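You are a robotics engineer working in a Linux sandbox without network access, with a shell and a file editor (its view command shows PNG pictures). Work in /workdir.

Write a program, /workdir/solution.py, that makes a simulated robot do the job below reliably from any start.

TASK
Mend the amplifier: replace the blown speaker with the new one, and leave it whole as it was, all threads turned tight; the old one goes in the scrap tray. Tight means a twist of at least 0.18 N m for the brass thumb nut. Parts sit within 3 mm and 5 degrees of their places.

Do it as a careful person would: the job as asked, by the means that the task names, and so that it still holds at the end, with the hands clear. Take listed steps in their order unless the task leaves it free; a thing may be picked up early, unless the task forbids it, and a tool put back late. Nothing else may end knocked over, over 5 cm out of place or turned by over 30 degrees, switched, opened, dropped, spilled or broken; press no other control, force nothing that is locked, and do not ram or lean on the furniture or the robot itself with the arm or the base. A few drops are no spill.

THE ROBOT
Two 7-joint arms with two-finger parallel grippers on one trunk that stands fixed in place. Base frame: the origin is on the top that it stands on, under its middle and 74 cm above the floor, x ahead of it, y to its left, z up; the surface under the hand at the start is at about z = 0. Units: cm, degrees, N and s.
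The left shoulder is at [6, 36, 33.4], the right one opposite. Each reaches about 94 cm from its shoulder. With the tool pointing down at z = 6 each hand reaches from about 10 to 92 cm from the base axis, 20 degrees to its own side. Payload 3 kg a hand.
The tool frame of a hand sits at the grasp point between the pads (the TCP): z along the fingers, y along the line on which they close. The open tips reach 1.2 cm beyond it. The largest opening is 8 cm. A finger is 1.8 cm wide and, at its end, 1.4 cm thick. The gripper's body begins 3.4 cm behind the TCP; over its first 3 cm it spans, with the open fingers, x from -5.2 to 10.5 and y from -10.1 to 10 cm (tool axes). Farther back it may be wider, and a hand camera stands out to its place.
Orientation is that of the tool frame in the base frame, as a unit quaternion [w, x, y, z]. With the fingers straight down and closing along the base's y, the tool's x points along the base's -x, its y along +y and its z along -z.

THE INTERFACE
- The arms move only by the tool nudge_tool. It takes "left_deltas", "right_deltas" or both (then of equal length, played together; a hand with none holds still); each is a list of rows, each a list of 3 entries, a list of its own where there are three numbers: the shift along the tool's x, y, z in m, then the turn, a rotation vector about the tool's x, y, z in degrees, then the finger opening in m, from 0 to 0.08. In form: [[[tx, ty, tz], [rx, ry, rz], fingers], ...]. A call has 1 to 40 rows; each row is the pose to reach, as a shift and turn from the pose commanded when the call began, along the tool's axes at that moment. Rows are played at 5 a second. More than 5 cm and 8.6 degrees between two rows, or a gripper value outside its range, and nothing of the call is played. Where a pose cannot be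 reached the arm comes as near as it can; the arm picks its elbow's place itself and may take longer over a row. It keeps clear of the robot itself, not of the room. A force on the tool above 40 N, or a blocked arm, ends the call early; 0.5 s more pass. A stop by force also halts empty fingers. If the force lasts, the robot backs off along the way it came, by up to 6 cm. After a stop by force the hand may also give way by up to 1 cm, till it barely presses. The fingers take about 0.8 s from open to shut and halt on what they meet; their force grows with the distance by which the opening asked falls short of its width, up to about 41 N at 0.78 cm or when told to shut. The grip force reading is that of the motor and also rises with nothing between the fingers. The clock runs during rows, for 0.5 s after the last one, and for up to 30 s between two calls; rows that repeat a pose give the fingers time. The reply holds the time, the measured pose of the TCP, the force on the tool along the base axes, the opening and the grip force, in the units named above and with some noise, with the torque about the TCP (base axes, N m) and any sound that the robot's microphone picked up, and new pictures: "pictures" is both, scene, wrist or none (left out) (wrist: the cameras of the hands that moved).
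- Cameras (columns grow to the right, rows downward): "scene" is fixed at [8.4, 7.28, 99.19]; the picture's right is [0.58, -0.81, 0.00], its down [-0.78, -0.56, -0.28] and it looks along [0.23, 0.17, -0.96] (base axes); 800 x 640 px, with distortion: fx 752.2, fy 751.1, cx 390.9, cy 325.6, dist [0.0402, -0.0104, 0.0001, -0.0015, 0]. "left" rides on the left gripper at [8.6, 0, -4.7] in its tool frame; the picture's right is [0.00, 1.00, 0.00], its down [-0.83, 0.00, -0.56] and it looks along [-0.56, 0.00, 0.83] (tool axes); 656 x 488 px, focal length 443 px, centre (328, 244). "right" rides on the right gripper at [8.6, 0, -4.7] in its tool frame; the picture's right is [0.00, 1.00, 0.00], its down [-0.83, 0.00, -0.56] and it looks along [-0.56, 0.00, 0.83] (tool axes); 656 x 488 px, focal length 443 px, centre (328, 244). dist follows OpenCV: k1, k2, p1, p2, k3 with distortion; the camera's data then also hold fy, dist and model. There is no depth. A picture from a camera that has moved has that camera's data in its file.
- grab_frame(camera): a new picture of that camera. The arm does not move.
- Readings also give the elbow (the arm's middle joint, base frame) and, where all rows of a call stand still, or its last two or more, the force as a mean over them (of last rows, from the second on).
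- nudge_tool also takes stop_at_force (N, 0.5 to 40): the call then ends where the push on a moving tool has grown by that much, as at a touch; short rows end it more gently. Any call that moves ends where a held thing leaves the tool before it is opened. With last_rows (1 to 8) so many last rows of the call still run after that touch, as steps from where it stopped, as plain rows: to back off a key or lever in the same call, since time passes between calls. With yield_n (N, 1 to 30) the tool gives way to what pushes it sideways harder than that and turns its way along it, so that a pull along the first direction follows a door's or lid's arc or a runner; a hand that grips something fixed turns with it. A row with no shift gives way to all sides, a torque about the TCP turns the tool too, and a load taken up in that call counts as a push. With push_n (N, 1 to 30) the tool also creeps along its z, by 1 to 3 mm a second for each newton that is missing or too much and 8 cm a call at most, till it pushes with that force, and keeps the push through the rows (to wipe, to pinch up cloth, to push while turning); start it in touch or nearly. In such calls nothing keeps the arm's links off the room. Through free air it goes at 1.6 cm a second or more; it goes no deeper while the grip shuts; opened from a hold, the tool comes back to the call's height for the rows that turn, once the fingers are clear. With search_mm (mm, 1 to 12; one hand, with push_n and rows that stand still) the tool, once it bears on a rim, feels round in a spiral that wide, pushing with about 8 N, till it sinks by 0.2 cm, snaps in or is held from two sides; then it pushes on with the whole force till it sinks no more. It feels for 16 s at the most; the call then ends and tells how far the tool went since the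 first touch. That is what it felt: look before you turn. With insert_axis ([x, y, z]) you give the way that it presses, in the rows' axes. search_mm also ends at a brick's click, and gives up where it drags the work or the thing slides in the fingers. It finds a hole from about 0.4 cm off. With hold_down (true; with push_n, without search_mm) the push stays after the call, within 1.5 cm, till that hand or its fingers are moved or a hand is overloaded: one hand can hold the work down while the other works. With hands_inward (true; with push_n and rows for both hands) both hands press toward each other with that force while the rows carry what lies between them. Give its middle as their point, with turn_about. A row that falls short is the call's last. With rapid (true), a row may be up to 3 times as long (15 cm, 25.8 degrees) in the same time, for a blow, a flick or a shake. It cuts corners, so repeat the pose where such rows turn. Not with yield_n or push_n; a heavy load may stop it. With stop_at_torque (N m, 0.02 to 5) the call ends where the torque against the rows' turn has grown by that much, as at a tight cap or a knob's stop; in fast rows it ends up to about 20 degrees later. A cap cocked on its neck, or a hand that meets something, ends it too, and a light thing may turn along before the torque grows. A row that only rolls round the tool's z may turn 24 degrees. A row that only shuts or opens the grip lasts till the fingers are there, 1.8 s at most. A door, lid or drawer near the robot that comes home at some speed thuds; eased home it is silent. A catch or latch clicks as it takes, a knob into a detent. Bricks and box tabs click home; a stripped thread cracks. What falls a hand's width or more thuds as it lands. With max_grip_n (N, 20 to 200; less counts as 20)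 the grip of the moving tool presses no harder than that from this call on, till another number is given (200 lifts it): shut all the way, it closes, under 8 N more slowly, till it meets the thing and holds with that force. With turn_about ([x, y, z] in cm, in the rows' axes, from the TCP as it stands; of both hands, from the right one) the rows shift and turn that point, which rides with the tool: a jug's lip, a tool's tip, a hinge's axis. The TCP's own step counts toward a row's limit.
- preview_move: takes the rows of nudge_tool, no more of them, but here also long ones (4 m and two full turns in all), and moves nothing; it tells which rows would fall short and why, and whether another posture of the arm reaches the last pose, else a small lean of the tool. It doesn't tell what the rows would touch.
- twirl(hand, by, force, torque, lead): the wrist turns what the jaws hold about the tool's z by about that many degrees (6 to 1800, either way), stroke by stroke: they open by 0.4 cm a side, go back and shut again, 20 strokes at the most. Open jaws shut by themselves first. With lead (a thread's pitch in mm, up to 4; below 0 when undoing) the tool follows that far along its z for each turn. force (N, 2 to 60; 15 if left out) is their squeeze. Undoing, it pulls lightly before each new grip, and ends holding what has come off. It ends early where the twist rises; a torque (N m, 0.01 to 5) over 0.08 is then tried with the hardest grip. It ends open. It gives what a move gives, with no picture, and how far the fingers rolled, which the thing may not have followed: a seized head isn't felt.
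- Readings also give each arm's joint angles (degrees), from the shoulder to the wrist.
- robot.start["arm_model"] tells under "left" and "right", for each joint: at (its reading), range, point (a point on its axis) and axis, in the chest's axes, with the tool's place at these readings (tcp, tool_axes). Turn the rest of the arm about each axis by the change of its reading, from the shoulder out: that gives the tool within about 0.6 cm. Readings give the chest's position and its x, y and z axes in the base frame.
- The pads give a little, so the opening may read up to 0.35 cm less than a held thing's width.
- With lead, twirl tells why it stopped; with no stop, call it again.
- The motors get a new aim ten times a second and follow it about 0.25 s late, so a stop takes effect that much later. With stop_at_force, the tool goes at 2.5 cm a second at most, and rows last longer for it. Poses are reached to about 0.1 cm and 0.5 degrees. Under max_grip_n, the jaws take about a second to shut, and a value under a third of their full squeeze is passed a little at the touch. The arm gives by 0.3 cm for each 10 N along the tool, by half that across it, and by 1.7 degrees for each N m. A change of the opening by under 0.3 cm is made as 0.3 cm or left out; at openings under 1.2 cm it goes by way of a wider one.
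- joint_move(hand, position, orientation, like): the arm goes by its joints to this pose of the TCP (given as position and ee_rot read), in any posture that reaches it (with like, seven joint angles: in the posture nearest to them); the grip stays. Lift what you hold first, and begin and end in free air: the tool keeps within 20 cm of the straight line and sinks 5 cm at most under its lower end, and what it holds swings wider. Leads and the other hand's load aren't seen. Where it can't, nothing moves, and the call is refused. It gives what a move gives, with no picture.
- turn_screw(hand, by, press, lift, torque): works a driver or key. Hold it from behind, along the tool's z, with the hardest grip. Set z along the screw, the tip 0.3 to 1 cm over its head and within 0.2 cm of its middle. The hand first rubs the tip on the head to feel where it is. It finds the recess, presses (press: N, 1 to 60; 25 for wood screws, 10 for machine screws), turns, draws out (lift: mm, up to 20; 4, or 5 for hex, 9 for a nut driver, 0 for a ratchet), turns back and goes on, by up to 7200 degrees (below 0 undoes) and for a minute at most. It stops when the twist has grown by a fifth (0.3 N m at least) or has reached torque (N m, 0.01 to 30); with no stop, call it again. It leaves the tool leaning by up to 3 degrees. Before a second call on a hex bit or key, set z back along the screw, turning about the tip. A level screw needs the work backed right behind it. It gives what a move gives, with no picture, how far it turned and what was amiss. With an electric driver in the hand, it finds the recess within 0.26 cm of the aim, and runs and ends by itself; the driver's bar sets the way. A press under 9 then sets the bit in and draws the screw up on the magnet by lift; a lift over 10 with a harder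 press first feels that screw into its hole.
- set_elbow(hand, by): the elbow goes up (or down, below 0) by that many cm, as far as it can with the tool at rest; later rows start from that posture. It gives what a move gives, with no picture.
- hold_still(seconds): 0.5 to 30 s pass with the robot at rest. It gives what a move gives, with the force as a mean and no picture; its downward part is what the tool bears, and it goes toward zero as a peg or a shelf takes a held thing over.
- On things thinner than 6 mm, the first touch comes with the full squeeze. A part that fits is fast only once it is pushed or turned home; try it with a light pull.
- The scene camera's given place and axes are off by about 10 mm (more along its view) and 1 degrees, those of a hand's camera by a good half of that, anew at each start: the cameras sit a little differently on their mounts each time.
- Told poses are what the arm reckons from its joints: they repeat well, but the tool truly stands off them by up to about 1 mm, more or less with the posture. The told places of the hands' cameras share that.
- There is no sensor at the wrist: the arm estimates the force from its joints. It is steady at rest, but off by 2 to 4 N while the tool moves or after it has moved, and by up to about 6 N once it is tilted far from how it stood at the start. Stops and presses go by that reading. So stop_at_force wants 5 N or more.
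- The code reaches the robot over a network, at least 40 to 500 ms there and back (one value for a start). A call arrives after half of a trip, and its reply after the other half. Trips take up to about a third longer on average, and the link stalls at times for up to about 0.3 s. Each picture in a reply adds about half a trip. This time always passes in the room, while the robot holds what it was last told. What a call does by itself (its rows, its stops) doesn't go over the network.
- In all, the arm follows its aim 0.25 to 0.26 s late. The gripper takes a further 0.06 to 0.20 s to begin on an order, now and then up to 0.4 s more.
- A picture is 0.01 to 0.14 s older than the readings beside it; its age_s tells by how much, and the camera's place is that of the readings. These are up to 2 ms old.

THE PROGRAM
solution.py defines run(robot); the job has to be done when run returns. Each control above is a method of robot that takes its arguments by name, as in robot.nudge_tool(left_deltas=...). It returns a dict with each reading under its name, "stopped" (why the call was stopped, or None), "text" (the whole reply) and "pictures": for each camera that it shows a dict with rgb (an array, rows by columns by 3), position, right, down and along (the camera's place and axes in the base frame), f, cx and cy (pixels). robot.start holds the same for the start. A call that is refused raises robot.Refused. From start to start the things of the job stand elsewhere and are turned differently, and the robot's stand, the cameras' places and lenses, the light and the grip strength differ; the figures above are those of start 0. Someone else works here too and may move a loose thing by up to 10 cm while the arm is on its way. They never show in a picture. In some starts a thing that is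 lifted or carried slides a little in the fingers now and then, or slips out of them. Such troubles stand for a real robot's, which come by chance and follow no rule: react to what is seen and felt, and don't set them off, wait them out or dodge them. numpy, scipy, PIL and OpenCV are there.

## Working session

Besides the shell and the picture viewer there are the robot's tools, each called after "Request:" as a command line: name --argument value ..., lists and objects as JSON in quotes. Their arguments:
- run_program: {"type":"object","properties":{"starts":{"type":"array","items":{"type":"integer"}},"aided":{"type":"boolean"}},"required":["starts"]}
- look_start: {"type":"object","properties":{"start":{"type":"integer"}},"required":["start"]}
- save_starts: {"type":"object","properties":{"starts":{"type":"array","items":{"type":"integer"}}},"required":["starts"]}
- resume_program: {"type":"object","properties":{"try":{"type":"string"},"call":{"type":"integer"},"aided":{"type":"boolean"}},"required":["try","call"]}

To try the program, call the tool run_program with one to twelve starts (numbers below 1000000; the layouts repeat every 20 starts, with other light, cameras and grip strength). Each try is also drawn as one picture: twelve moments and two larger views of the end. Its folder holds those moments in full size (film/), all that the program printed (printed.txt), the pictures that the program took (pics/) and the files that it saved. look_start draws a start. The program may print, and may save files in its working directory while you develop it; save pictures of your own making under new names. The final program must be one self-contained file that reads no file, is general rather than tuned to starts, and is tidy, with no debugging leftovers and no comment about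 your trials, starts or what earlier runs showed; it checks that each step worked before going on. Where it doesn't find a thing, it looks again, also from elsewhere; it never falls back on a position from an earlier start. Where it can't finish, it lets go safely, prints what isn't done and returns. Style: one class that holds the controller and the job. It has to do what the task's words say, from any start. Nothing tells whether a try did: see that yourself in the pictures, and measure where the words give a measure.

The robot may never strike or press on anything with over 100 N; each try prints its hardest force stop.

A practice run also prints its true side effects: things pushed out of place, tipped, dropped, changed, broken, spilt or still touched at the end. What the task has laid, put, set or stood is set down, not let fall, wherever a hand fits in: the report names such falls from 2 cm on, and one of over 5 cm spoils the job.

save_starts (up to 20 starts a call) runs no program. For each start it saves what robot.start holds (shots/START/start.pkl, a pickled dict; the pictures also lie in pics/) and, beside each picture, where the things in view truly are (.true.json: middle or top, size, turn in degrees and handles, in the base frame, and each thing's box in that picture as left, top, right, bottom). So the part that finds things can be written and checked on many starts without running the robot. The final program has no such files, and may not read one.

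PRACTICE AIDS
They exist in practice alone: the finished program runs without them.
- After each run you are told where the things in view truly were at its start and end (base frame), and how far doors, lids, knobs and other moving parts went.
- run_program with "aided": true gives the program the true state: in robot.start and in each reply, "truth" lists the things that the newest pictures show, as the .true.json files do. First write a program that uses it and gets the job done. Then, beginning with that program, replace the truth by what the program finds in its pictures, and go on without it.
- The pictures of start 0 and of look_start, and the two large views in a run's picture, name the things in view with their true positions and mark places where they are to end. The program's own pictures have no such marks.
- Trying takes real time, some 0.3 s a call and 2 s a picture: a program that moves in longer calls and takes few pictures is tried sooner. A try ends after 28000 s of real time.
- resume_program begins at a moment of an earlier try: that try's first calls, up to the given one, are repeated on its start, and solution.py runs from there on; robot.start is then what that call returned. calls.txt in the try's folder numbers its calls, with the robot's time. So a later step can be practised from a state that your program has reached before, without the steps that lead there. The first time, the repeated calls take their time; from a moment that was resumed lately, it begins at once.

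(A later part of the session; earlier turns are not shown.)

```bash
cd /workdir; ls; ls dev | head -100; wc -l main.py solution.py dev/main_v12.py; diff dev/main_v12.py main.py | head -400
```

```text
dev
main.py
out
pics
runs
shots
solution.py
start0
tools
after_torque.py
build.sh
drags.py
e.py
ed.py
edit1.py
edit10.py
edit11.py
edit2.py
edit3.py
edit4.py
edit5.py
edit6.py
edit7.py
edit8.py
edit9.py
kin.py
lib.py
log.py
main_v1.py
main_v10.py
main_v11.py
main_v12.py
main_v2.py
main_v3.py
main_v4.py
main_v5.py
main_v6.py
main_v7.py
main_v8.py
main_v9.py
res.py
seg.sh
sum.sh
t1.py
t2.py
t3.py
t4.py
t5.py
t_a.py
t_b.py
t_b2.py
t_b3.py
t_b4.py
t_bar.py
t_barcol.py
t_c.py
t_cab.py
t_col.py
t_dr.py
t_el.py
t_flip.py
t_grip.py
t_lean.py
t_map.py
t_map2.py
t_map3.py
t_plan.py
t_pull.py
t_rim.py
t_rim2.py
t_room.py
t_share.py
t_show.py
t_tray.py
t_up.py
t_way.py
tries.py
trouble.py
wrap.py
x_bardrop.py
x_drag.py
x_drop.py
x_drop2.py
x_flip.py
x_flip2.py
x_fric.py
x_hand.py
x_nutdrop.py
x_nutin.py
x_probe.py
x_slip.py
x_spkdrop.py
x_survey.py
x_turn.py
  1433 main.py
  1543 solution.py
  1393 dev/main_v12.py
  4369 total
23a24,25
> # To either side on the cabinet's floor: the spot where the fingers fit round a nut, and the lane behind the stud.
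> POCKET, LANE = (5.2, 5.2), 9.0
46c48
< HOVER, ATTEMPTS, TIGHT, CROWDED, WIDE, LEANING = 6.0, 20, 0.22, 4, 3, 4
---
> HOVER, ATTEMPTS, TIGHT, CROWDED, WIDE, LEANING = 6.0, 25, 0.22, 4, 3, 4
99a102,104
>     def on_board(self, pose):
>         return self.frame(*pose[:2, 3], self.level, rz=self.heading(pose))
> 
141c146
<                          lifts=(0, 5.4), roam=30, turns=range(0, 360, 10))
---
>                          lifts=(0, 5.4), roam=30, candidates=4, turns=range(0, 360, 10))
160,164c165,170
<                        toppled=False, lifts=(0, 2.2, 5.4), roam=12, turns=range(0, 360, 10), rise=1.5, width=2.4,
<                        squeeze=1.5, awkward_grips=[(0, 0, 0.55), (-12, 0, 0.25), (-20, 0, 0.2)])
<         on_rim = dict(outline=wheel, sketch=wheel[::2], period=180, toppled=True, lifts=(0,), roam=4, turns=(90, 270),
<                       rise=2.1, width=1.1, squeeze=0.0, awkward_grips=list(product((0, -15, 15), [0], (0, 0.6, 1.15))))
<         self.nuts = [thing('thumb nut', on_face, on_rim, step=0.25, open=3.6, stud=y, on_stud=True)
---
>                        toppled=False, lifts=(0, 2.2, 5.4), roam=12, candidates=4, turns=range(0, 360, 10), rise=1.5,
>                        width=2.4, open=3.6, squeeze=1.5, awkward_grips=[(0, 0, 0.55), (-12, 0, 0.25), (-20, 0, 0.2)])
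>         on_rim = dict(outline=wheel, sketch=wheel[::2], period=180, toppled=True, lifts=(0,), roam=4, candidates=24,
>                       turns=(90, 270), rise=2.1, width=1.1, open=2.6, squeeze=0.0,
>                       awkward_grips=list(product((0, -15, 15), [0], (0, 0.6, 1.15))))
>         self.nuts = [thing('thumb nut', on_face, on_rim, step=0.25, stud=y, on_stud=True)
170a177,179
>         posts = [self.circle(0.65, BAR_LEVEL, 0, ANY, 8, y) for y in (-STUD_Y, STUD_Y)]
>         lugs = [self.moved(self.box(5.2, 5.9, 0.65, FLOOR, 0, ANY, 0, 1), angle) for angle in (45, 135, 225, 315)]
>         body = np.vstack([rim, outside, self.moved(outside[::2], lift=-5.4), electronics, *posts, *lugs])
172,173c181
<                              step=0.8, period=360, lifts=(0, -1, 1), roam=None,
<                              body=np.vstack([rim, outside, self.moved(outside[::2], lift=-5.4), electronics]))
---
>                              step=0.8, period=360, lifts=(0, -1, 1), roam=None, body=body)
282c290
<         for _ in range(4 if span > WIDE else 1):
---
>         for _ in range(thing.candidates if span > WIDE else 1):
285c293
<             table[:, np.linalg.norm(shifts - shifts[j], axis=1) < 2] = -1
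---
>             table[:, np.linalg.norm(shifts - shifts[j], axis=1) < min(2, 4 * thing.step)] = -1
436,437c444
<         standing = self.frame(*self.cabinet.pose[:2, 3], self.level, rz=self.heading(self.cabinet.pose))
<         fit = self.fit([view], self.cabinet, standing, 0.3, STEADY)
---
>         fit = self.fit([view], self.cabinet, self.on_board(self.cabinet.pose), 0.3, STEADY)
551,552c558
<             part.pose = self.upright(self.tool() @ self.grip)
<             part.pose[2, 3] = self.level
---
>             part.pose = self.on_board(self.tool() @ self.grip)
823,824c829
<         last = self.upright(self.cabinet.pose if thing.pose is None else thing.pose)
<         last[2, 3] = self.level
---
>         last = self.on_board(self.cabinet.pose if thing.pose is None else thing.pose)
950c955,956
<                 self.find(self.cabinet)
---
>                 self.spot_cabinet(self.find(self.cabinet))
>                 self.cabinet.pose = self.on_board(self.cabinet.pose)
952a959,972
>     def lies_low(self, part):
>         """Whether a part is a nut that has fallen down into the cabinet."""
>         return self.is_nut(part) and self.in_cabinet(part.pose[:3, 3]) and part.pose[2, 3] < self.level + MAGNET_TOP
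> 
>     def is_buried(self, nut):
>         """Whether a loose nut lies down in the cabinet, or doesn't show at all, as when the bar hides it."""
>         if nut.on_stud or self.held is nut:
>             return False
>         try:
>             self.locate(nut)
>         except RuntimeError:
>             return True
>         return self.lies_low(nut)
> 
984c1004,1005
<         if not (part.magnet or leans or self.has_room(part, tool)):
---
>         in_pocket = self.lies_low(part) and np.linalg.norm(self.way_to_pocket(part)) < 0.7
>         if not (part.magnet or leans or in_pocket or self.has_room(part, tool)):
1006a1028,1033
>     def way_to_pocket(self, nut):
>         """The next shift that takes a nut on the cabinet's floor round the stud's post to where it can be gripped."""
>         x, y, _ = (np.linalg.inv(self.cabinet.pose) @ nut.pose)[:3, 3]
>         to_x, to_y = POCKET if x > 1.5 else (2.4, LANE) if x > -3 and abs(y) > LANE - 0.75 else (-2.2, LANE)
>         return self.cabinet.pose[:3, :3] @ (to_x - x, np.copysign(to_y, y) - y, 0)
> 
1010,1011c1037,1038
<         shift = self.frame(*self.way_out(part, obstacles))
<         top = self.apply(part.pose, (part.outline[:, 2].max() + TIP) * UP)
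---
>         shift = self.way_to_pocket(part) if self.lies_low(part) and not part.toppled else self.way_out(part, obstacles)
>         top = self.apply(part.pose, part.outline[:, 2].max() * UP)
1014,1020c1041,1048
<         def plan(yaw, x, y):
<             tool = self.downward(top, yaw) @ self.frame(x, 1.6 * y)
<             return 8 * x ** 2 + 2 * y ** 2 + self.strain(tool, obstacles) + self.strain(shift @ tool, obstacles), tool
< 
<         cost, tool = min((plan(*way) for way in product(range(0, 360, 15), span, span)), key=lambda each: each[0])
<         if self.in_cabinet(top) and cost > 4 * CROWDED:
<             raise RuntimeError(f'the {part.name} lies in the cabinet where the hand cannot reach it')
---
>         def plan(yaw, lean, x, y):
>             dip = 0.9 * abs(np.sin(np.radians(lean)))
>             tool = self.downward(top, yaw) @ self.frame(x, 1.6 * y, -dip, ry=lean) @ self.frame(z=-TIP)
>             strain = max(self.strain(self.frame(*(share * shift)) @ tool, obstacles) for share in (0, 0.5, 1))
>             return 4 * x ** 2 + y ** 2 + abs(lean) / 7 + strain, tool
> 
>         yaws = self.heading(self.cabinet.pose) + np.arange(0, 360, 15)
>         _, tool = min((plan(*way) for way in product(yaws, (0, 7, -7), span, span)), key=lambda each: each[0])
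1025c1053
<             self.move(shift @ self.tool(), 0.2, push_n=push)
---
>             self.move(self.frame(*shift) @ self.tool(), 0.2, push_n=push)
1272c1300,1308
<         self.put_aside(nut)
---
>         if not self.is_buried(nut):
>             self.put_aside(nut)
> 
>     def open_clamp(self):
>         """Takes off the nuts and the bar; a nut that has fallen in is fetched once the bar is out of the way."""
>         for nut in self.nuts:
>             self.attempt(self.take_off_nut, nut)
>         for part in (self.bar, *self.nuts):
>             self.attempt(self.put_aside, part)
1309,1310d1344
<         if nut.on_stud:
<             return
1317a1352,1360
>     def fit_nuts(self):
>         for nut in reversed(self.nuts):
>             if self.is_buried(nut):
>                 self.open_clamp()
>                 self.attempt(self.fit_part, self.bar)
>                 raise LookupError('the clamp had to come off again for a fallen nut')
>             if not nut.on_stud:
>                 self.fit_nut(nut)
> 
1366,1368c1409
<             ('take off the first nut', self.take_off_nut, first),
<             ('take off the second nut', self.take_off_nut, second),
<             ('take off the clamp bar', self.put_aside, self.bar),
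---
>             ('take off the nuts and the clamp bar', self.open_clamp),
1372,1373c1413
<             ('fit the second nut', self.fit_nut, second),
<             ('fit the first nut', self.fit_nut, first),
---
>             ('fit the nuts', self.fit_nuts),
```

```bash
cd /workdir; cp dev/main_v12.py solution.py; sed -n 1,480p main.py
```

```text
"""Replaces the blown speaker of the amplifier with the new one.

Things are found by fitting their outlines to the edges in the hand cameras' pictures.
Lengths are in cm and angles in degrees; a pose is a 4 x 4 matrix in the base frame.
"""
from contextlib import suppress
from itertools import chain, product
from types import SimpleNamespace

import cv2
import numpy as np
from scipy import ndimage
from scipy.optimize import least_squares
from scipy.spatial.transform import Rotation

# How the colour changes across an edge, from a thing's inside to its outside.
BRIGHTER, DARKER, ANY = (1 / 3, 1 / 3, 1 / 3), (-1 / 3, -1 / 3, -1 / 3), (0, 0, 0)
REDDER, GREENER, LESS_YELLOW, LESS_BLUE = (1, 0, -1), (-1, 1, 0), (0, -1, 1), (0, 0, -1)

# The amplifier, measured from the middle of the speaker's seat at the level of the work board.
FLOOR, BAR_LEVEL, NUT_LEVEL, THREAD_START, STUD_TOP = 1.2, 6.2, 7.1, 7.7, 8.1
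STUD_Y, PITCH = 6.8, 0.1
BOARD, TRAY_FLOOR, MAGNET_TOP, HIGHEST = 0.9, 0.4, 5.0, 8.3
# To either side on the cabinet's floor: the spot where the fingers fit round a nut, and the lane behind the stud.
POCKET, LANE = (5.2, 5.2), 9.0

# The hand, in the tool frame.
CAMERA_AT, CAMERA_LEAN = np.array([8.6, 0, -4.7]), 34.2
TIP, PALM, FLANGE = 1.2, 3.4, 20.7
# Blocks of its body and a box round them all: from and to which x, to which y, and from how far behind the TCP.
HAND_BLOCKS = [(-1.8, 1.8, 10.1, PALM), (-3.0, 3.0, 10.1, 5.5), (-5.2, 8, 1.8, 4.45), (6.5, 10.5, 1.8, PALM)]
HAND_BOX = (-5.2, 10.5, 10.1, 3.0)
HAND_CORNERS = [(x, y, -PALM) for x in (-5.2, 10.5) for y in (-10.1, 10.1)] + [
    (x, y, -FLANGE) for x in (-5, 5) for y in (-5, 5)]
BLOCK_CORNERS = [(x, y, -depth) for near, far, side, depth in HAND_BLOCKS for x in (near, far) for y in (-side, side)]
STROKE, ROLL_RANGE, WRIST_MIDDLE, REST_HEIGHT = 270, 145, -45, 38
# Nearer to its shoulder than this, an upright hand needs the elbow swung inward by so much.
CRAMPED, SWING = 32.5, 50
UP, NOWHERE = np.array([0.0, 0.0, 1.0]), np.empty((0, 3))

# How freely a fit may change x, y, z and the turns about them.
LOOSE = np.array([1.0, 1.0, 0.3, 1.0, 1.0, 5.0])
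STEADY = np.array([0.25, 0.25, 0.05, 0.2, 0.2, 0.6])
IN_HAND = np.array([0.3, 0.3, 0.2, 2.0, 2.0, 3.0])
UNCALIBRATED = np.array([1.0, 1.0, 1.0, 1.5, 1.5, 3.0])
FALLEN = np.array([1.0, 1.0, 1.0, 8.0, 15.0, 5.0])

HOVER, ATTEMPTS, TIGHT, CROWDED, WIDE, LEANING = 6.0, 25, 0.22, 4, 3, 4
# Offsets along the tool's x and y to try when a hole does not slip over its stud.
OFFSETS = [(0, 0)] + [(side * radius * np.cos(angle), side * radius * np.sin(angle))
                      for radius, count in ((0.13, 2), (0.25, 4))
                      for angle in np.linspace(0, np.pi, count, endpoint=False) for side in (1, -1)]


class AmplifierRepair:
    """Controls the two arms and does the job."""

    def __init__(self, robot):
        self.robot = robot
        self.reading = robot.start
        self.hand = self.worker = 'right'
        self.opening = {hand: min(8.0, robot.start[hand + '_finger_gap']) for hand in ('left', 'right')}
        self.swing = {'left': 0, 'right': 0}
        self.mount = {}
        self.levels = {}
        self.held = None
        self.grip = None
        self.idle_force = 0.0
        self.wary = False
        self.board = None
        self.front = np.inf
        self.make_things()

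    # ------------------------------------------------------------------ geometry

    @staticmethod
    def frame(x=0.0, y=0.0, z=0.0, rx=0.0, ry=0.0, rz=0.0):
        pose = np.eye(4)
        pose[:3, :3] = Rotation.from_rotvec([rx, ry, rz], degrees=True).as_matrix()
        pose[:3, 3] = x, y, z
        return pose

    @staticmethod
    def apply(pose, points):
        return np.asarray(points) @ pose[:3, :3].T + pose[:3, 3]

    @staticmethod
    def heading(pose):
        return np.degrees(np.arctan2(-pose[0, 1], pose[1, 1]))

    @staticmethod
    def tilt(pose):
        return np.degrees(np.arccos(min(1.0, abs(pose[2, 2]))))

    @staticmethod
    def wrap(angle, period=360):
        return (angle + period / 2) % period - period / 2

    def upright(self, pose):
        return self.frame(*pose[:3, 3], rz=self.heading(pose))

    def on_board(self, pose):
        return self.frame(*pose[:2, 3], self.level, rz=self.heading(pose))

    def downward(self, position, yaw, lean=0.0):
        """The tool's pose with the fingers down, leaning toward the side away from the camera."""
        return self.frame(*position, rz=yaw) @ self.frame(ry=180 + lean)

    # ------------------------------------------------------------------ outlines
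    # A row of an outline: x, y, top, foot, outward normal (2), slope, edge radius, colour change (3).
    # Where a side faces the camera, its edge is seen at the foot, otherwise at the top.

    @staticmethod
    def circle(radius, top, foot, change, count, y=0.0, rounded=0.0):
        angles = np.linspace(0, 2 * np.pi, count, endpoint=False)
        return np.array([[radius * c, y + radius * s, top, foot, c, s, 0, rounded, *change]
                         for c, s in zip(np.cos(angles), np.sin(angles))])

    @staticmethod
    def line(start, end, change, count, depth=0.0, rounded=0.0):
        """A straight edge whose outside lies to the right."""
        dx, dy, dz = np.subtract(end, start) / np.hypot(end[0] - start[0], end[1] - start[1])
        return np.array([[x, y, z, z - depth, dy, -dx, dz, rounded, *change]
                         for x, y, z in np.linspace(start, end, count)])

    def box(self, near, far, half, top, foot, change, corner, spacing, rounded=0.0):
        sides = [((far, corner - half), (far, half - corner)), ((far - corner, half), (near + corner, half)),
                 ((near, half - corner), (near, corner - half)), ((near + corner, -half), (far - corner, -half))]
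        return np.vstack([self.line((*a, top), (*b, top), change, max(5, int(np.hypot(*np.subtract(a, b)) / spacing)),
                                    top - foot, rounded) for a, b in sides])

    @staticmethod
    def moved(outline, angle=0.0, lift=0.0):
        turn = Rotation.from_euler('z', angle, degrees=True).as_matrix()[:2, :2]
        return np.c_[outline[:, :2] @ turn.T, outline[:, 2:4] + lift, outline[:, 4:6] @ turn.T, outline[:, 6:]]

    def make_things(self):
        """Describes each thing: its outline, a coarser one to search with, and how it is gripped.

        Lifts are the heights to search at, and roam is how far from the board a lost part is looked for.
        Awkward grips (a lean, a shift along the part and a lift) are for when a plain grip has no room.
        A part that can topple onto its narrow side has a second shape, which is thin along its x.
        """
        def thing(name, *shapes, **details):
            usual = dict(pose=None, place=None, located=False, magnet=False, toppled=False, shapes=shapes or [{}],
                         lifts=(0, 5.4), roam=30, candidates=4, turns=range(0, 360, 10))
            details = {**usual, **usual['shapes'][0], **details}
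            return SimpleNamespace(name=name, **{'body': details['sketch'], **details})

        bar = self.box(-1.11, 1.11, 8.17, 0.9, 0, REDDER, 0.5, 0.5, 0.07)
        holes = [self.circle(-0.315, 0.9, 0.9, LESS_BLUE, 16, y) for y in (-STUD_Y, STUD_Y)]
        blade = self.box(-0.45, 0.45, 8.17, 2.22, 0, REDDER, 0.1, 0.5, 0.07)
        flat = dict(outline=np.vstack([bar, *holes]), sketch=bar[::2], toppled=False, rise=1.4, width=2.13,
                    squeeze=1.0)
        on_edge = dict(outline=blade, sketch=blade[::2], toppled=True, rise=2.2, width=0.8, squeeze=0.0)
        self.bar = thing('clamp bar', flat, on_edge, step=0.5, period=180, turns=(90, 270), open=3.6,
                         awkward_grips=list(product((0, -12, 20, 40), (0, -3, 3, -5, 5, -6.5, 6.5), [0])))

        nut = self.circle(1.285, 1.2, 0, LESS_YELLOW, 48, rounded=0.08)
        face = [[0.6, 1.285 * np.sin(a), 1.285 * (1 + np.cos(a)), 1.285 * (1 - np.cos(a)), 1, 0, 0, 0, *LESS_YELLOW]
                for a in np.linspace(-1, 1, 12)]
        wheel = np.vstack([face, self.line((0.45, 1.285, 2.57), (-0.45, 1.285, 2.57), LESS_YELLOW, 8, 2.57, 1.285)])
        wheel = np.vstack([wheel, self.moved(wheel, 180)])
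        on_face = dict(outline=np.vstack([nut, self.circle(-0.31, 1.2, 1.2, DARKER, 16)]), sketch=nut[::2], period=0,
                       toppled=False, lifts=(0, 2.2, 5.4), roam=12, candidates=4, turns=range(0, 360, 10), rise=1.5,
                       width=2.4, open=3.6, squeeze=1.5, awkward_grips=[(0, 0, 0.55), (-12, 0, 0.25), (-20, 0, 0.2)])
        on_rim = dict(outline=wheel, sketch=wheel[::2], period=180, toppled=True, lifts=(0,), roam=4, candidates=24,
                      turns=(90, 270), rise=2.1, width=1.1, open=2.6, squeeze=0.0,
                      awkward_grips=list(product((0, -15, 15), [0], (0, 0.6, 1.15))))
        self.nuts = [thing('thumb nut', on_face, on_rim, step=0.25, stud=y, on_stud=True)
                     for y in (-STUD_Y, STUD_Y)]

        rim = self.box(-5.9, 9.9, 10.4, 6.6, 6.6, BRIGHTER, 0.5, 0.5)
        walls = self.box(-7.085, 11.085, 11.585, 6.6, 0, GREENER, 1.2, 0.9, 0.5)
        outside = self.box(-7.085, 11.085, 11.585, 6.6, 0, ANY, 0.2, 0.5)
        electronics = self.line((7, -10, 4.2), (7, 10, 4.2), ANY, 40)
        posts = [self.circle(0.65, BAR_LEVEL, 0, ANY, 8, y) for y in (-STUD_Y, STUD_Y)]
        lugs = [self.moved(self.box(5.2, 5.9, 0.65, FLOOR, 0, ANY, 0, 1), angle) for angle in (45, 135, 225, 315)]
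        body = np.vstack([rim, outside, self.moved(outside[::2], lift=-5.4), electronics, *posts, *lugs])
        self.cabinet = thing('cabinet', outline=np.vstack([rim, walls]), sketch=np.vstack([rim[::5], walls[::3]]),
                             step=0.8, period=360, lifts=(0, -1, 1), roam=None, body=body)

        tray = self.box(-8, 8, 8, 2.2, 0, GREENER, 1.5, 0.8, 0.3)
        self.tray = thing('scrap tray', outline=tray, sketch=tray[::2], step=0.8, period=90, lifts=(0,),
                          roam=None, body=self.box(-8, 8, 8, 2.2, 0, ANY, 0.3, 0.4))

        cap = self.circle(2.475, MAGNET_TOP, MAGNET_TOP, DARKER, 36)
        window = np.vstack([self.circle(4.56, 0.45, 0.45, BRIGHTER, 72)[4:9],
                            self.line((4.3, 0.81, 0.98), (3.0, 0.81, 2.23), DARKER, 5),
                            self.moved(self.line((3.0, -0.81, 2.23), (4.3, -0.81, 0.98), DARKER, 5), 60)])
        windows = np.vstack([self.moved(window, 60 * k) for k in range(6)])
        speaker = np.vstack([cap, windows, self.circle(5.15, 0.45, 0, ANY, 36)[2:-1]])
        self.old, self.new = (thing(name, outline=speaker, sketch=np.vstack([cap[::2], windows[::2]]), body=speaker,
                                    step=0.4, period=60, magnet=True, rise=4.45, width=5.4, open=7.4, squeeze=0.0,
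                                    awkward_grips=list(product((0, -17, 17, -34, 34), [0], [0])))
                              for name in ('blown speaker', 'new speaker'))
        block = self.box(3.8, 5.4, 1.31, 1.2, 1.2, DARKER, 0.15, 0.2)
        self.terminal = block[(block[:, 0] < 4.6) & (abs(block[:, 1]) > 0.85)]

    def is_nut(self, thing):
        return any(thing is nut for nut in self.nuts)

    # ------------------------------------------------------------------ vision

    def view_of(self, picture, tool, gap):
        axes = np.array([picture['right'], picture['down'], picture['along']], float).T
        told = np.eye(4)
        told[:3, :3], told[:3, 3] = Rotation.from_matrix(axes).as_matrix(), self.apply(tool, CAMERA_AT)
        image = cv2.GaussianBlur(picture['rgb'].astype(np.float32), (0, 0), 0.7)
        return SimpleNamespace(image=image, log=np.log(cv2.GaussianBlur(image, (0, 0), 1.0) + 15), told=told,
                               camera=told @ self.frame(*self.mount.get(self.hand, np.zeros(6))),
                               f=picture['f'], centre=np.array([picture['cx'], picture['cy']]),
                               tool=tool, gap=gap)

    @staticmethod
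    def project(view, points, camera=None):
        camera = view.camera if camera is None else camera
        local = (points - camera[:3, 3]) @ camera[:3, :3]
        return local[..., :2] / np.maximum(local[..., 2:], 0.5) * view.f + view.centre

    @staticmethod
    def sight(view, pose):
        line = (pose - view.camera)[:3, 3]
        return line / np.linalg.norm(line)

    @staticmethod
    def sample(image, pixels):
        """The nearest pixels' values, and which of them lie in the picture."""
        index = np.floor(pixels).astype(int)
        kept = np.clip(index, 2, np.array(image.shape[1::-1]) - 3)
        return image[kept[..., 1], kept[..., 0]], (kept == index).all(-1)

    def unhidden(self, view, thing):
        """The part of the picture where neither the fingers nor another held thing is in the way."""
        solids = [self.apply(view.tool, [(x, side * (view.gap / 2 + y), z) for x in (-1, 1)
                                         for y, z in ((0, TIP), (1.5, TIP), (0, -PALM), (3.2, -PALM))])
                  for side in (-1, 1)]
        if self.held is not None and self.held is not thing:
            rows = self.held.outline
            solids.append(self.apply(view.tool @ self.grip, np.vstack([rows[:, [0, 1, 2]], rows[:, [0, 1, 3]]])))
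        mask = np.ones(view.image.shape[:2], np.uint8)
        for solid in solids:
            cv2.fillConvexPoly(mask, cv2.convexHull(self.project(view, solid).astype(np.int32)), 0)
        return cv2.erode(mask, np.ones((11, 11), np.uint8))

    def edge_points(self, view, thing, outline, pose):
        """The outline's points as this view sees them, in the thing's frame, and which a magnet doesn't hide."""
        eye = self.apply(np.linalg.inv(pose), view.camera[:3, 3])
        normals, radius = outline[:, 4:6], outline[:, 7]
        slant = np.arctan2(((eye[:2] - outline[:, :2]) * normals).sum(1), eye[2] - outline[:, 2])
        heights = np.where(slant > 0, outline[:, 3] + radius, outline[:, 2] - radius) - radius * np.sin(slant)
        points = np.c_[outline[:, :2] - normals * (radius * (1 - np.cos(slant)))[:, None], heights]
        clear = np.ones(len(points), bool)
        for level in (3.0, 3.9, 4.8) if thing.magnet else ():
            passing = points + (eye - points) * ((level - heights) / (eye[2] - heights))[:, None]
            clear &= (heights > level) | (np.hypot(passing[:, 0], passing[:, 1]) > 2.85)
        return points, clear

    def scores(self, view, mask, outline, pose, shifts, probe):
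        """How well the colour changes across the outline agree with the picture, for each shift."""
        normals = outline[:, 4:6] @ pose[:3, :2].T
        tops = self.apply(pose, outline[:, :3] - outline[:, 7:8] * UP) + shifts[:, None]
        facing = ((view.camera[:3, 3] - tops) * normals).sum(-1) > 0
        points = tops + (facing * (outline[:, 3] - outline[:, 2] + 2 * outline[:, 7]))[..., None] * pose[:3, 2]
        outer, inner = (self.project(view, points + side * probe * normals) for side in (1, -1))
        change = ((self.sample(view.log, outer)[0] - self.sample(view.log, inner)[0]) * outline[:, 8:]).sum(-1)
        free, inside = self.sample(mask, (outer + inner) / 2)
        seen = inside & (free > 0)
        return (np.tanh(change / 0.3) * seen).sum(1) / np.maximum(seen.sum(1), 0.7 * len(outline))

    def search(self, view, thing, pose, span, turn, step):
        """The best poses on a grid round the given one, within span cm and turn degrees."""
        mask = self.unhidden(view, thing)
        grid = step * np.arange(-int(span / step), int(span / step) + 1)
        shifts = np.array([(x, y, 0) for x in grid for y in grid])
        if span > WIDE:
            if thing.roam and self.board is not None:
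                shifts = shifts[self.off_board(pose[:3, 3] + shifts) < thing.roam]
                shifts[:, 2] = self.ground(pose[:3, 3] + shifts) - self.level
            shifts = shifts[self.sample(mask, self.project(view, pose[:3, 3] + shifts))[1]]
        if not len(shifts):
            return []
        outline = thing.sketch if step >= thing.step else thing.outline
        turn = min(turn, thing.period / 2)
        notch = np.degrees(1.3 * step / np.hypot(*outline[:, :2].T).max())
        angles = np.linspace(-turn, turn, 2 * int(np.ceil(turn / notch)) + 1)
        table = np.array([self.scores(view, mask, outline, pose @ self.frame(rz=angle), shifts, 0.7 * step)
                          for angle in angles])
        found = []
        for _ in range(thing.candidates if span > WIDE else 1):
            i, j = np.unravel_index(table.argmax(), table.shape)
            found.append(self.frame(*shifts[j]) @ pose @ self.frame(rz=angles[i]))
            table[:, np.linalg.norm(shifts - shifts[j], axis=1) < min(2, 4 * thing.step)] = -1
        return found

    def edges(self, view, mask, thing, pose, reach):
        """Looks for each outline point's edge up to reach pixels to either side of it."""
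        outline = thing.outline
        local, clear = self.edge_points(view, thing, outline, pose)
        pixels = self.project(view, self.apply(pose, local))
        along = np.c_[-outline[:, 5], outline[:, 4], outline[:, 6]]
        tangents = self.project(view, self.apply(pose, local + 0.01 * along)) - pixels
        tangents /= np.linalg.norm(tangents, axis=1, keepdims=True) + 1e-9
        normals = np.c_[-tangents[:, 1], tangents[:, 0]]
        steps = np.arange(-reach - 1.5, reach + 1.6, 0.5)
        profile = 0
        for side in (-1.5, 0, 1.5):
            at = (pixels + side * tangents - 0.5)[:, None] + steps[:, None] * normals[:, None]
            profile = profile + cv2.remap(view.image, at.astype(np.float32), None, cv2.INTER_LINEAR,
                                          borderMode=cv2.BORDER_REPLICATE) / 3
        slope = profile[:, 2:] - profile[:, :-2]
        strength = np.where(outline[:, 8:].any(1, keepdims=True), (slope * outline[:, None, 8:]).sum(-1),
                            np.linalg.norm(slope, axis=-1) / 1.7)
        peak = strength[:, 1:-1].argmax(1) + 1
        before, top, after = (strength[np.arange(len(peak)), peak + k] for k in (-1, 0, 1))
        shift = steps[peak + 1] + 0.25 * (before - after) / np.minimum(before - 2 * top + after, -1e-6)
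        free, inside = self.sample(mask, pixels)
        seen = clear & inside & (free > 0)
        hit = seen & (top > 2.5) & (top >= before) & (top >= after)
        return SimpleNamespace(view=view, points=local[hit], pixels=(pixels + shift[:, None] * normals)[hit],
                               normals=normals[hit], seen=seen.sum())

    def misses(self, edges, pose, camera=None):
        pixels = self.project(edges.view, self.apply(pose, edges.points), camera)
        return ((pixels - edges.pixels) * edges.normals).sum(1)

    @staticmethod
    def soften(misses, scale):
        """Residuals in which stray edges count little."""
        return np.sign(misses) * np.sqrt(np.log1p((misses / scale) ** 2))

    def fit(self, views, thing, pose, slack, sigma):
        """Refines a pose that is within slack cm; sigma tells how freely each of its six values may change."""
        outline, masks = thing.outline, [self.unhidden(view, thing) for view in views]
        distance = np.median(np.linalg.norm(self.apply(pose, outline[:, :3]) - views[0].camera[:3, 3], axis=1))
        pixel = distance / views[0].f

        def misses(change):
            changed = pose @ self.frame(*change)
            return np.concatenate([self.misses(each, changed) for each in edges])

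        change = np.zeros(6)
        for reach in np.round(np.geomspace(max(3.0, slack / pixel), 2.0, 4)):
            edges = [self.edges(view, mask, thing, pose @ self.frame(*change), reach)
                     for view, mask in zip(views, masks)]
            change = least_squares(lambda c: np.r_[0.5 * self.soften(misses(c), max(0.8, reach / 4)), c / sigma],
                                   change, x_scale=sigma, max_nfev=12).x
        close = (abs(misses(change)) < 1.0 + 0.015 / pixel).sum()
        seen = max(sum(each.seen for each in edges), 0.3 * len(outline))
        return SimpleNamespace(pose=pose @ self.frame(*change), edges=edges, share=close / seen)

    def is_itself(self, view, thing, pose):
        """Tells a thing from others of its shape: by its colour, a speaker's label or the other nut's place."""
        patch = self.circle(1.8, MAGNET_TOP, 0, ANY, 24) if thing.magnet else self.circle(0.45, 1.3, 0, ANY, 24)
        colours = self.sample(view.log, self.project(view, self.apply(pose, patch[:, :3])))[0]
        red, yellow = np.median(colours[:, :2] - colours[:, 1:], axis=0)
        if thing.magnet:
            return (red > 0.6) == (thing is self.old)
        if thing is self.bar:
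            return yellow < -0.2
        if thing.toppled and (red > 0.42 or yellow < 0.55):
            return False
        return not (self.is_nut(thing) and any(
            np.linalg.norm(np.cross((nut.pose - pose)[:3, 3], self.sight(view, pose))) < 1.5
            for nut in self.nuts if nut is not thing))

    def with_terminal(self, view, speaker, pose):
        """The speaker's pose turned to the spoke that bears the terminal block, or None if that doesn't show."""
        mask = self.unhidden(view, speaker)
        poses = [pose @ self.frame(rz=60 * k) for k in range(6)]
        marks = np.array([self.scores(view, mask, self.terminal, each, np.zeros((1, 3)), 0.2)[0] for each in poses])
        best, second = np.sort(marks)[:-3:-1]
        return poses[marks.argmax()] if best > 0.5 and best - second > 0.25 else None

    def spot(self, view, thing, guess, span, turn, sigma=LOOSE):
        """Looks for a thing in one picture. Notes its pose and returns the fit, or None."""
        poses = (self.search(view, thing, rough, thing.step, 2, thing.step / 3)[0]
                 for lift in (thing.lifts if span > 2 else (0,))
                 for rough in self.search(view, thing, self.raised(guess, lift), span, turn, thing.step))
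        best, share = None, 0.7 if span > WIDE else 0.5
        for pose in chain(poses, [guess]):
            fit = self.fit([view], thing, pose, thing.step / 2, sigma)
            if fit.share > share and self.is_itself(view, thing, fit.pose):
                best, share = fit, fit.share
            if share > 0.8:
                break
        if best is None:
            return None
        pose = self.with_terminal(view, thing, best.pose) if thing is self.new and turn > 30 else best.pose
        thing.pose, thing.located = best.pose if pose is None else pose, pose is not None
        return best if thing.located else None

    def spot_leaning(self, view, speaker, guess):
        """Looks for a speaker that leans on something, beginning with its magnet's cap; True if it is found."""
        cap = SimpleNamespace(**{**vars(speaker), 'sketch': speaker.outline[:36], 'period': 0})
        slants = [self.frame(z=MAGNET_TOP, rx=x, ry=y) @ self.frame(z=-MAGNET_TOP)
                  for angle, count in ((12, 6), (24, 10), (36, 14))
                  for x, y in self.circle(angle, 0, 0, ANY, count)[:, :2]]
        mask, fits = self.unhidden(view, speaker), []
        for rough in self.search(view, cap, self.raised(guess, 1.5), 30, 0, speaker.step):
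            poses = [self.search(view, speaker, rough @ slant, 0.8, 30, speaker.step)[0] for slant in slants]
            poses.sort(key=lambda pose: self.scores(view, mask, speaker.outline, pose, np.zeros((1, 3)), 0.28)[0])
            fits += [self.fit([view], speaker, self.fit([view], speaker, pose, 0.5, FALLEN).pose, 0.25, FALLEN)
                     for pose in poses[-3:]]
        fits = [fit for fit in fits
                if fit.share > 0.7 and self.tilt(fit.pose) > LEANING and self.is_itself(view, speaker, fit.pose)]
        if fits:
            speaker.pose, speaker.located = max(fits, key=lambda fit: fit.share).pose, True
        return bool(fits)

    def blue_cloud(self, views, middle):
        """The points of the largest body near the board that is blue in three pictures or more."""
        grid = np.moveaxis(np.mgrid[-26:26:0.4, -26:26:0.4, -1:14:0.4], 0, -1) + middle
        votes = 0
        for view in views:
            blue, inside = self.sample(view.log[..., 2] - view.log[..., :2].max(-1) > 0.25, self.project(view, grid))
            votes = votes + (blue & inside & (self.off_board(grid[:, :, :1]) < 8))
        bodies = ndimage.label(votes >= max(3, 0.75 * votes.max()), np.ones((3, 3, 3)))[0]
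        return grid[bodies == 1 + np.bincount(bodies.ravel(), minlength=2)[1:].argmax()]

    def spot_bar(self, views, middle):
        """Looks for the bar in several pictures at once, however it leans or has rolled; True if it is found."""
        cloud = self.blue_cloud(views, middle)
        if len(cloud) < 80:
            return False
        axis = np.linalg.svd(cloud - cloud.mean(0), full_matrices=False)[2][0]
        axis *= np.sign(axis @ self.bar.pose[:3, 1]) or 1
        line = self.frame(*cloud.mean(0), rz=np.degrees(np.arctan2(-axis[0], axis[1])))
        line = line @ self.frame(rx=np.degrees(np.arcsin(axis[2])))
        along = (cloud - cloud.mean(0)) @ axis
        fits = []
        for shape, roll, shift in product(self.bar.shapes, (-25, 0, 25), (along.min() + 8.3, along.max() - 8.3)):
            vars(self.bar).update(shape)
            pose = line @ self.frame(y=shift, ry=roll) @ self.frame(z=-self.bar.outline[:, 2].max() / 2)
            fit = self.fit(views, self.bar, self.fit(views, self.bar, pose, 1.0, FALLEN).pose, 0.4, FALLEN)
            fits.append((fit.share - abs(fit.pose[2, 0]) / 5, fit, shape))
        _, fit, shape = max(fits, key=lambda each: each[0])
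        if fit.share > 0.6:
            vars(self.bar).update(shape, pose=fit.pose, located=True)
        return fit.share > 0.6

    def spot_cabinet(self, view):
        """Follows the small shifts of the cabinet; False if it isn't where it was."""
        fit = self.fit([view], self.cabinet, self.on_board(self.cabinet.pose), 0.3, STEADY)
        if fit.share > 0.35:
            self.cabinet.pose = fit.pose
        return fit.share > 0.35

    def measure_grip(self, view):
        """Notes how the held part lies in the fingers; False if that doesn't show."""
        part, expected = self.held, view.tool @ self.grip
        fits = [self.fit([view], part, expected, 0.15, IN_HAND)]
        for drop in (0.0, 0.4, -0.4, 0.8, 1.2, 1.6):
            if drop < 0.5 or max(fit.share for fit in fits) < 0.65:
                pose = self.search(view, part, self.raised(expected, -drop), 0.9, 8, 0.12)[0]
                fits.append(self.fit([view], part, pose, 0.2, IN_HAND))
        best = max(fits, key=lambda fit: fit.share - 0.2 * np.linalg.norm((fit.pose - expected)[:3, 3]))
        if best.share < 0.55:
            return False
        pose = self.upright(best.pose) if self.tilt(best.pose) < 2 else best.pose
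        if self.is_nut(part):  # so small a thing tells its distance poorly
            sight = self.sight(view, pose)
            pose = self.frame(*(sight * ((expected - pose)[:3, 3] @ sight))) @ pose
        self.grip = np.linalg.inv(view.tool) @ pose
        return True

    def is_green(self, view, points):
        colours, inside = self.sample(view.log, self.project(view, points))
        red, green, blue = np.moveaxis(colours, -1, 0)
        return inside & (green > red + 0.18) & (green > blue - 0.05)

    def board_in_scene(self):
        """The middle of what the scene camera shows of the green board, or None."""
        picture = self.robot.start['pictures']['scene']
        view = self.view_of(picture, np.eye(4), 0)
        view.camera[:3, 3] = picture['position']
        points = np.array([(x, y, BOARD) for x in range(10, 80) for y in range(-60, 61)])
        green = self.is_green(view, points)
        return np.median(points[green], axis=0) if green.sum() > 100 else None
```

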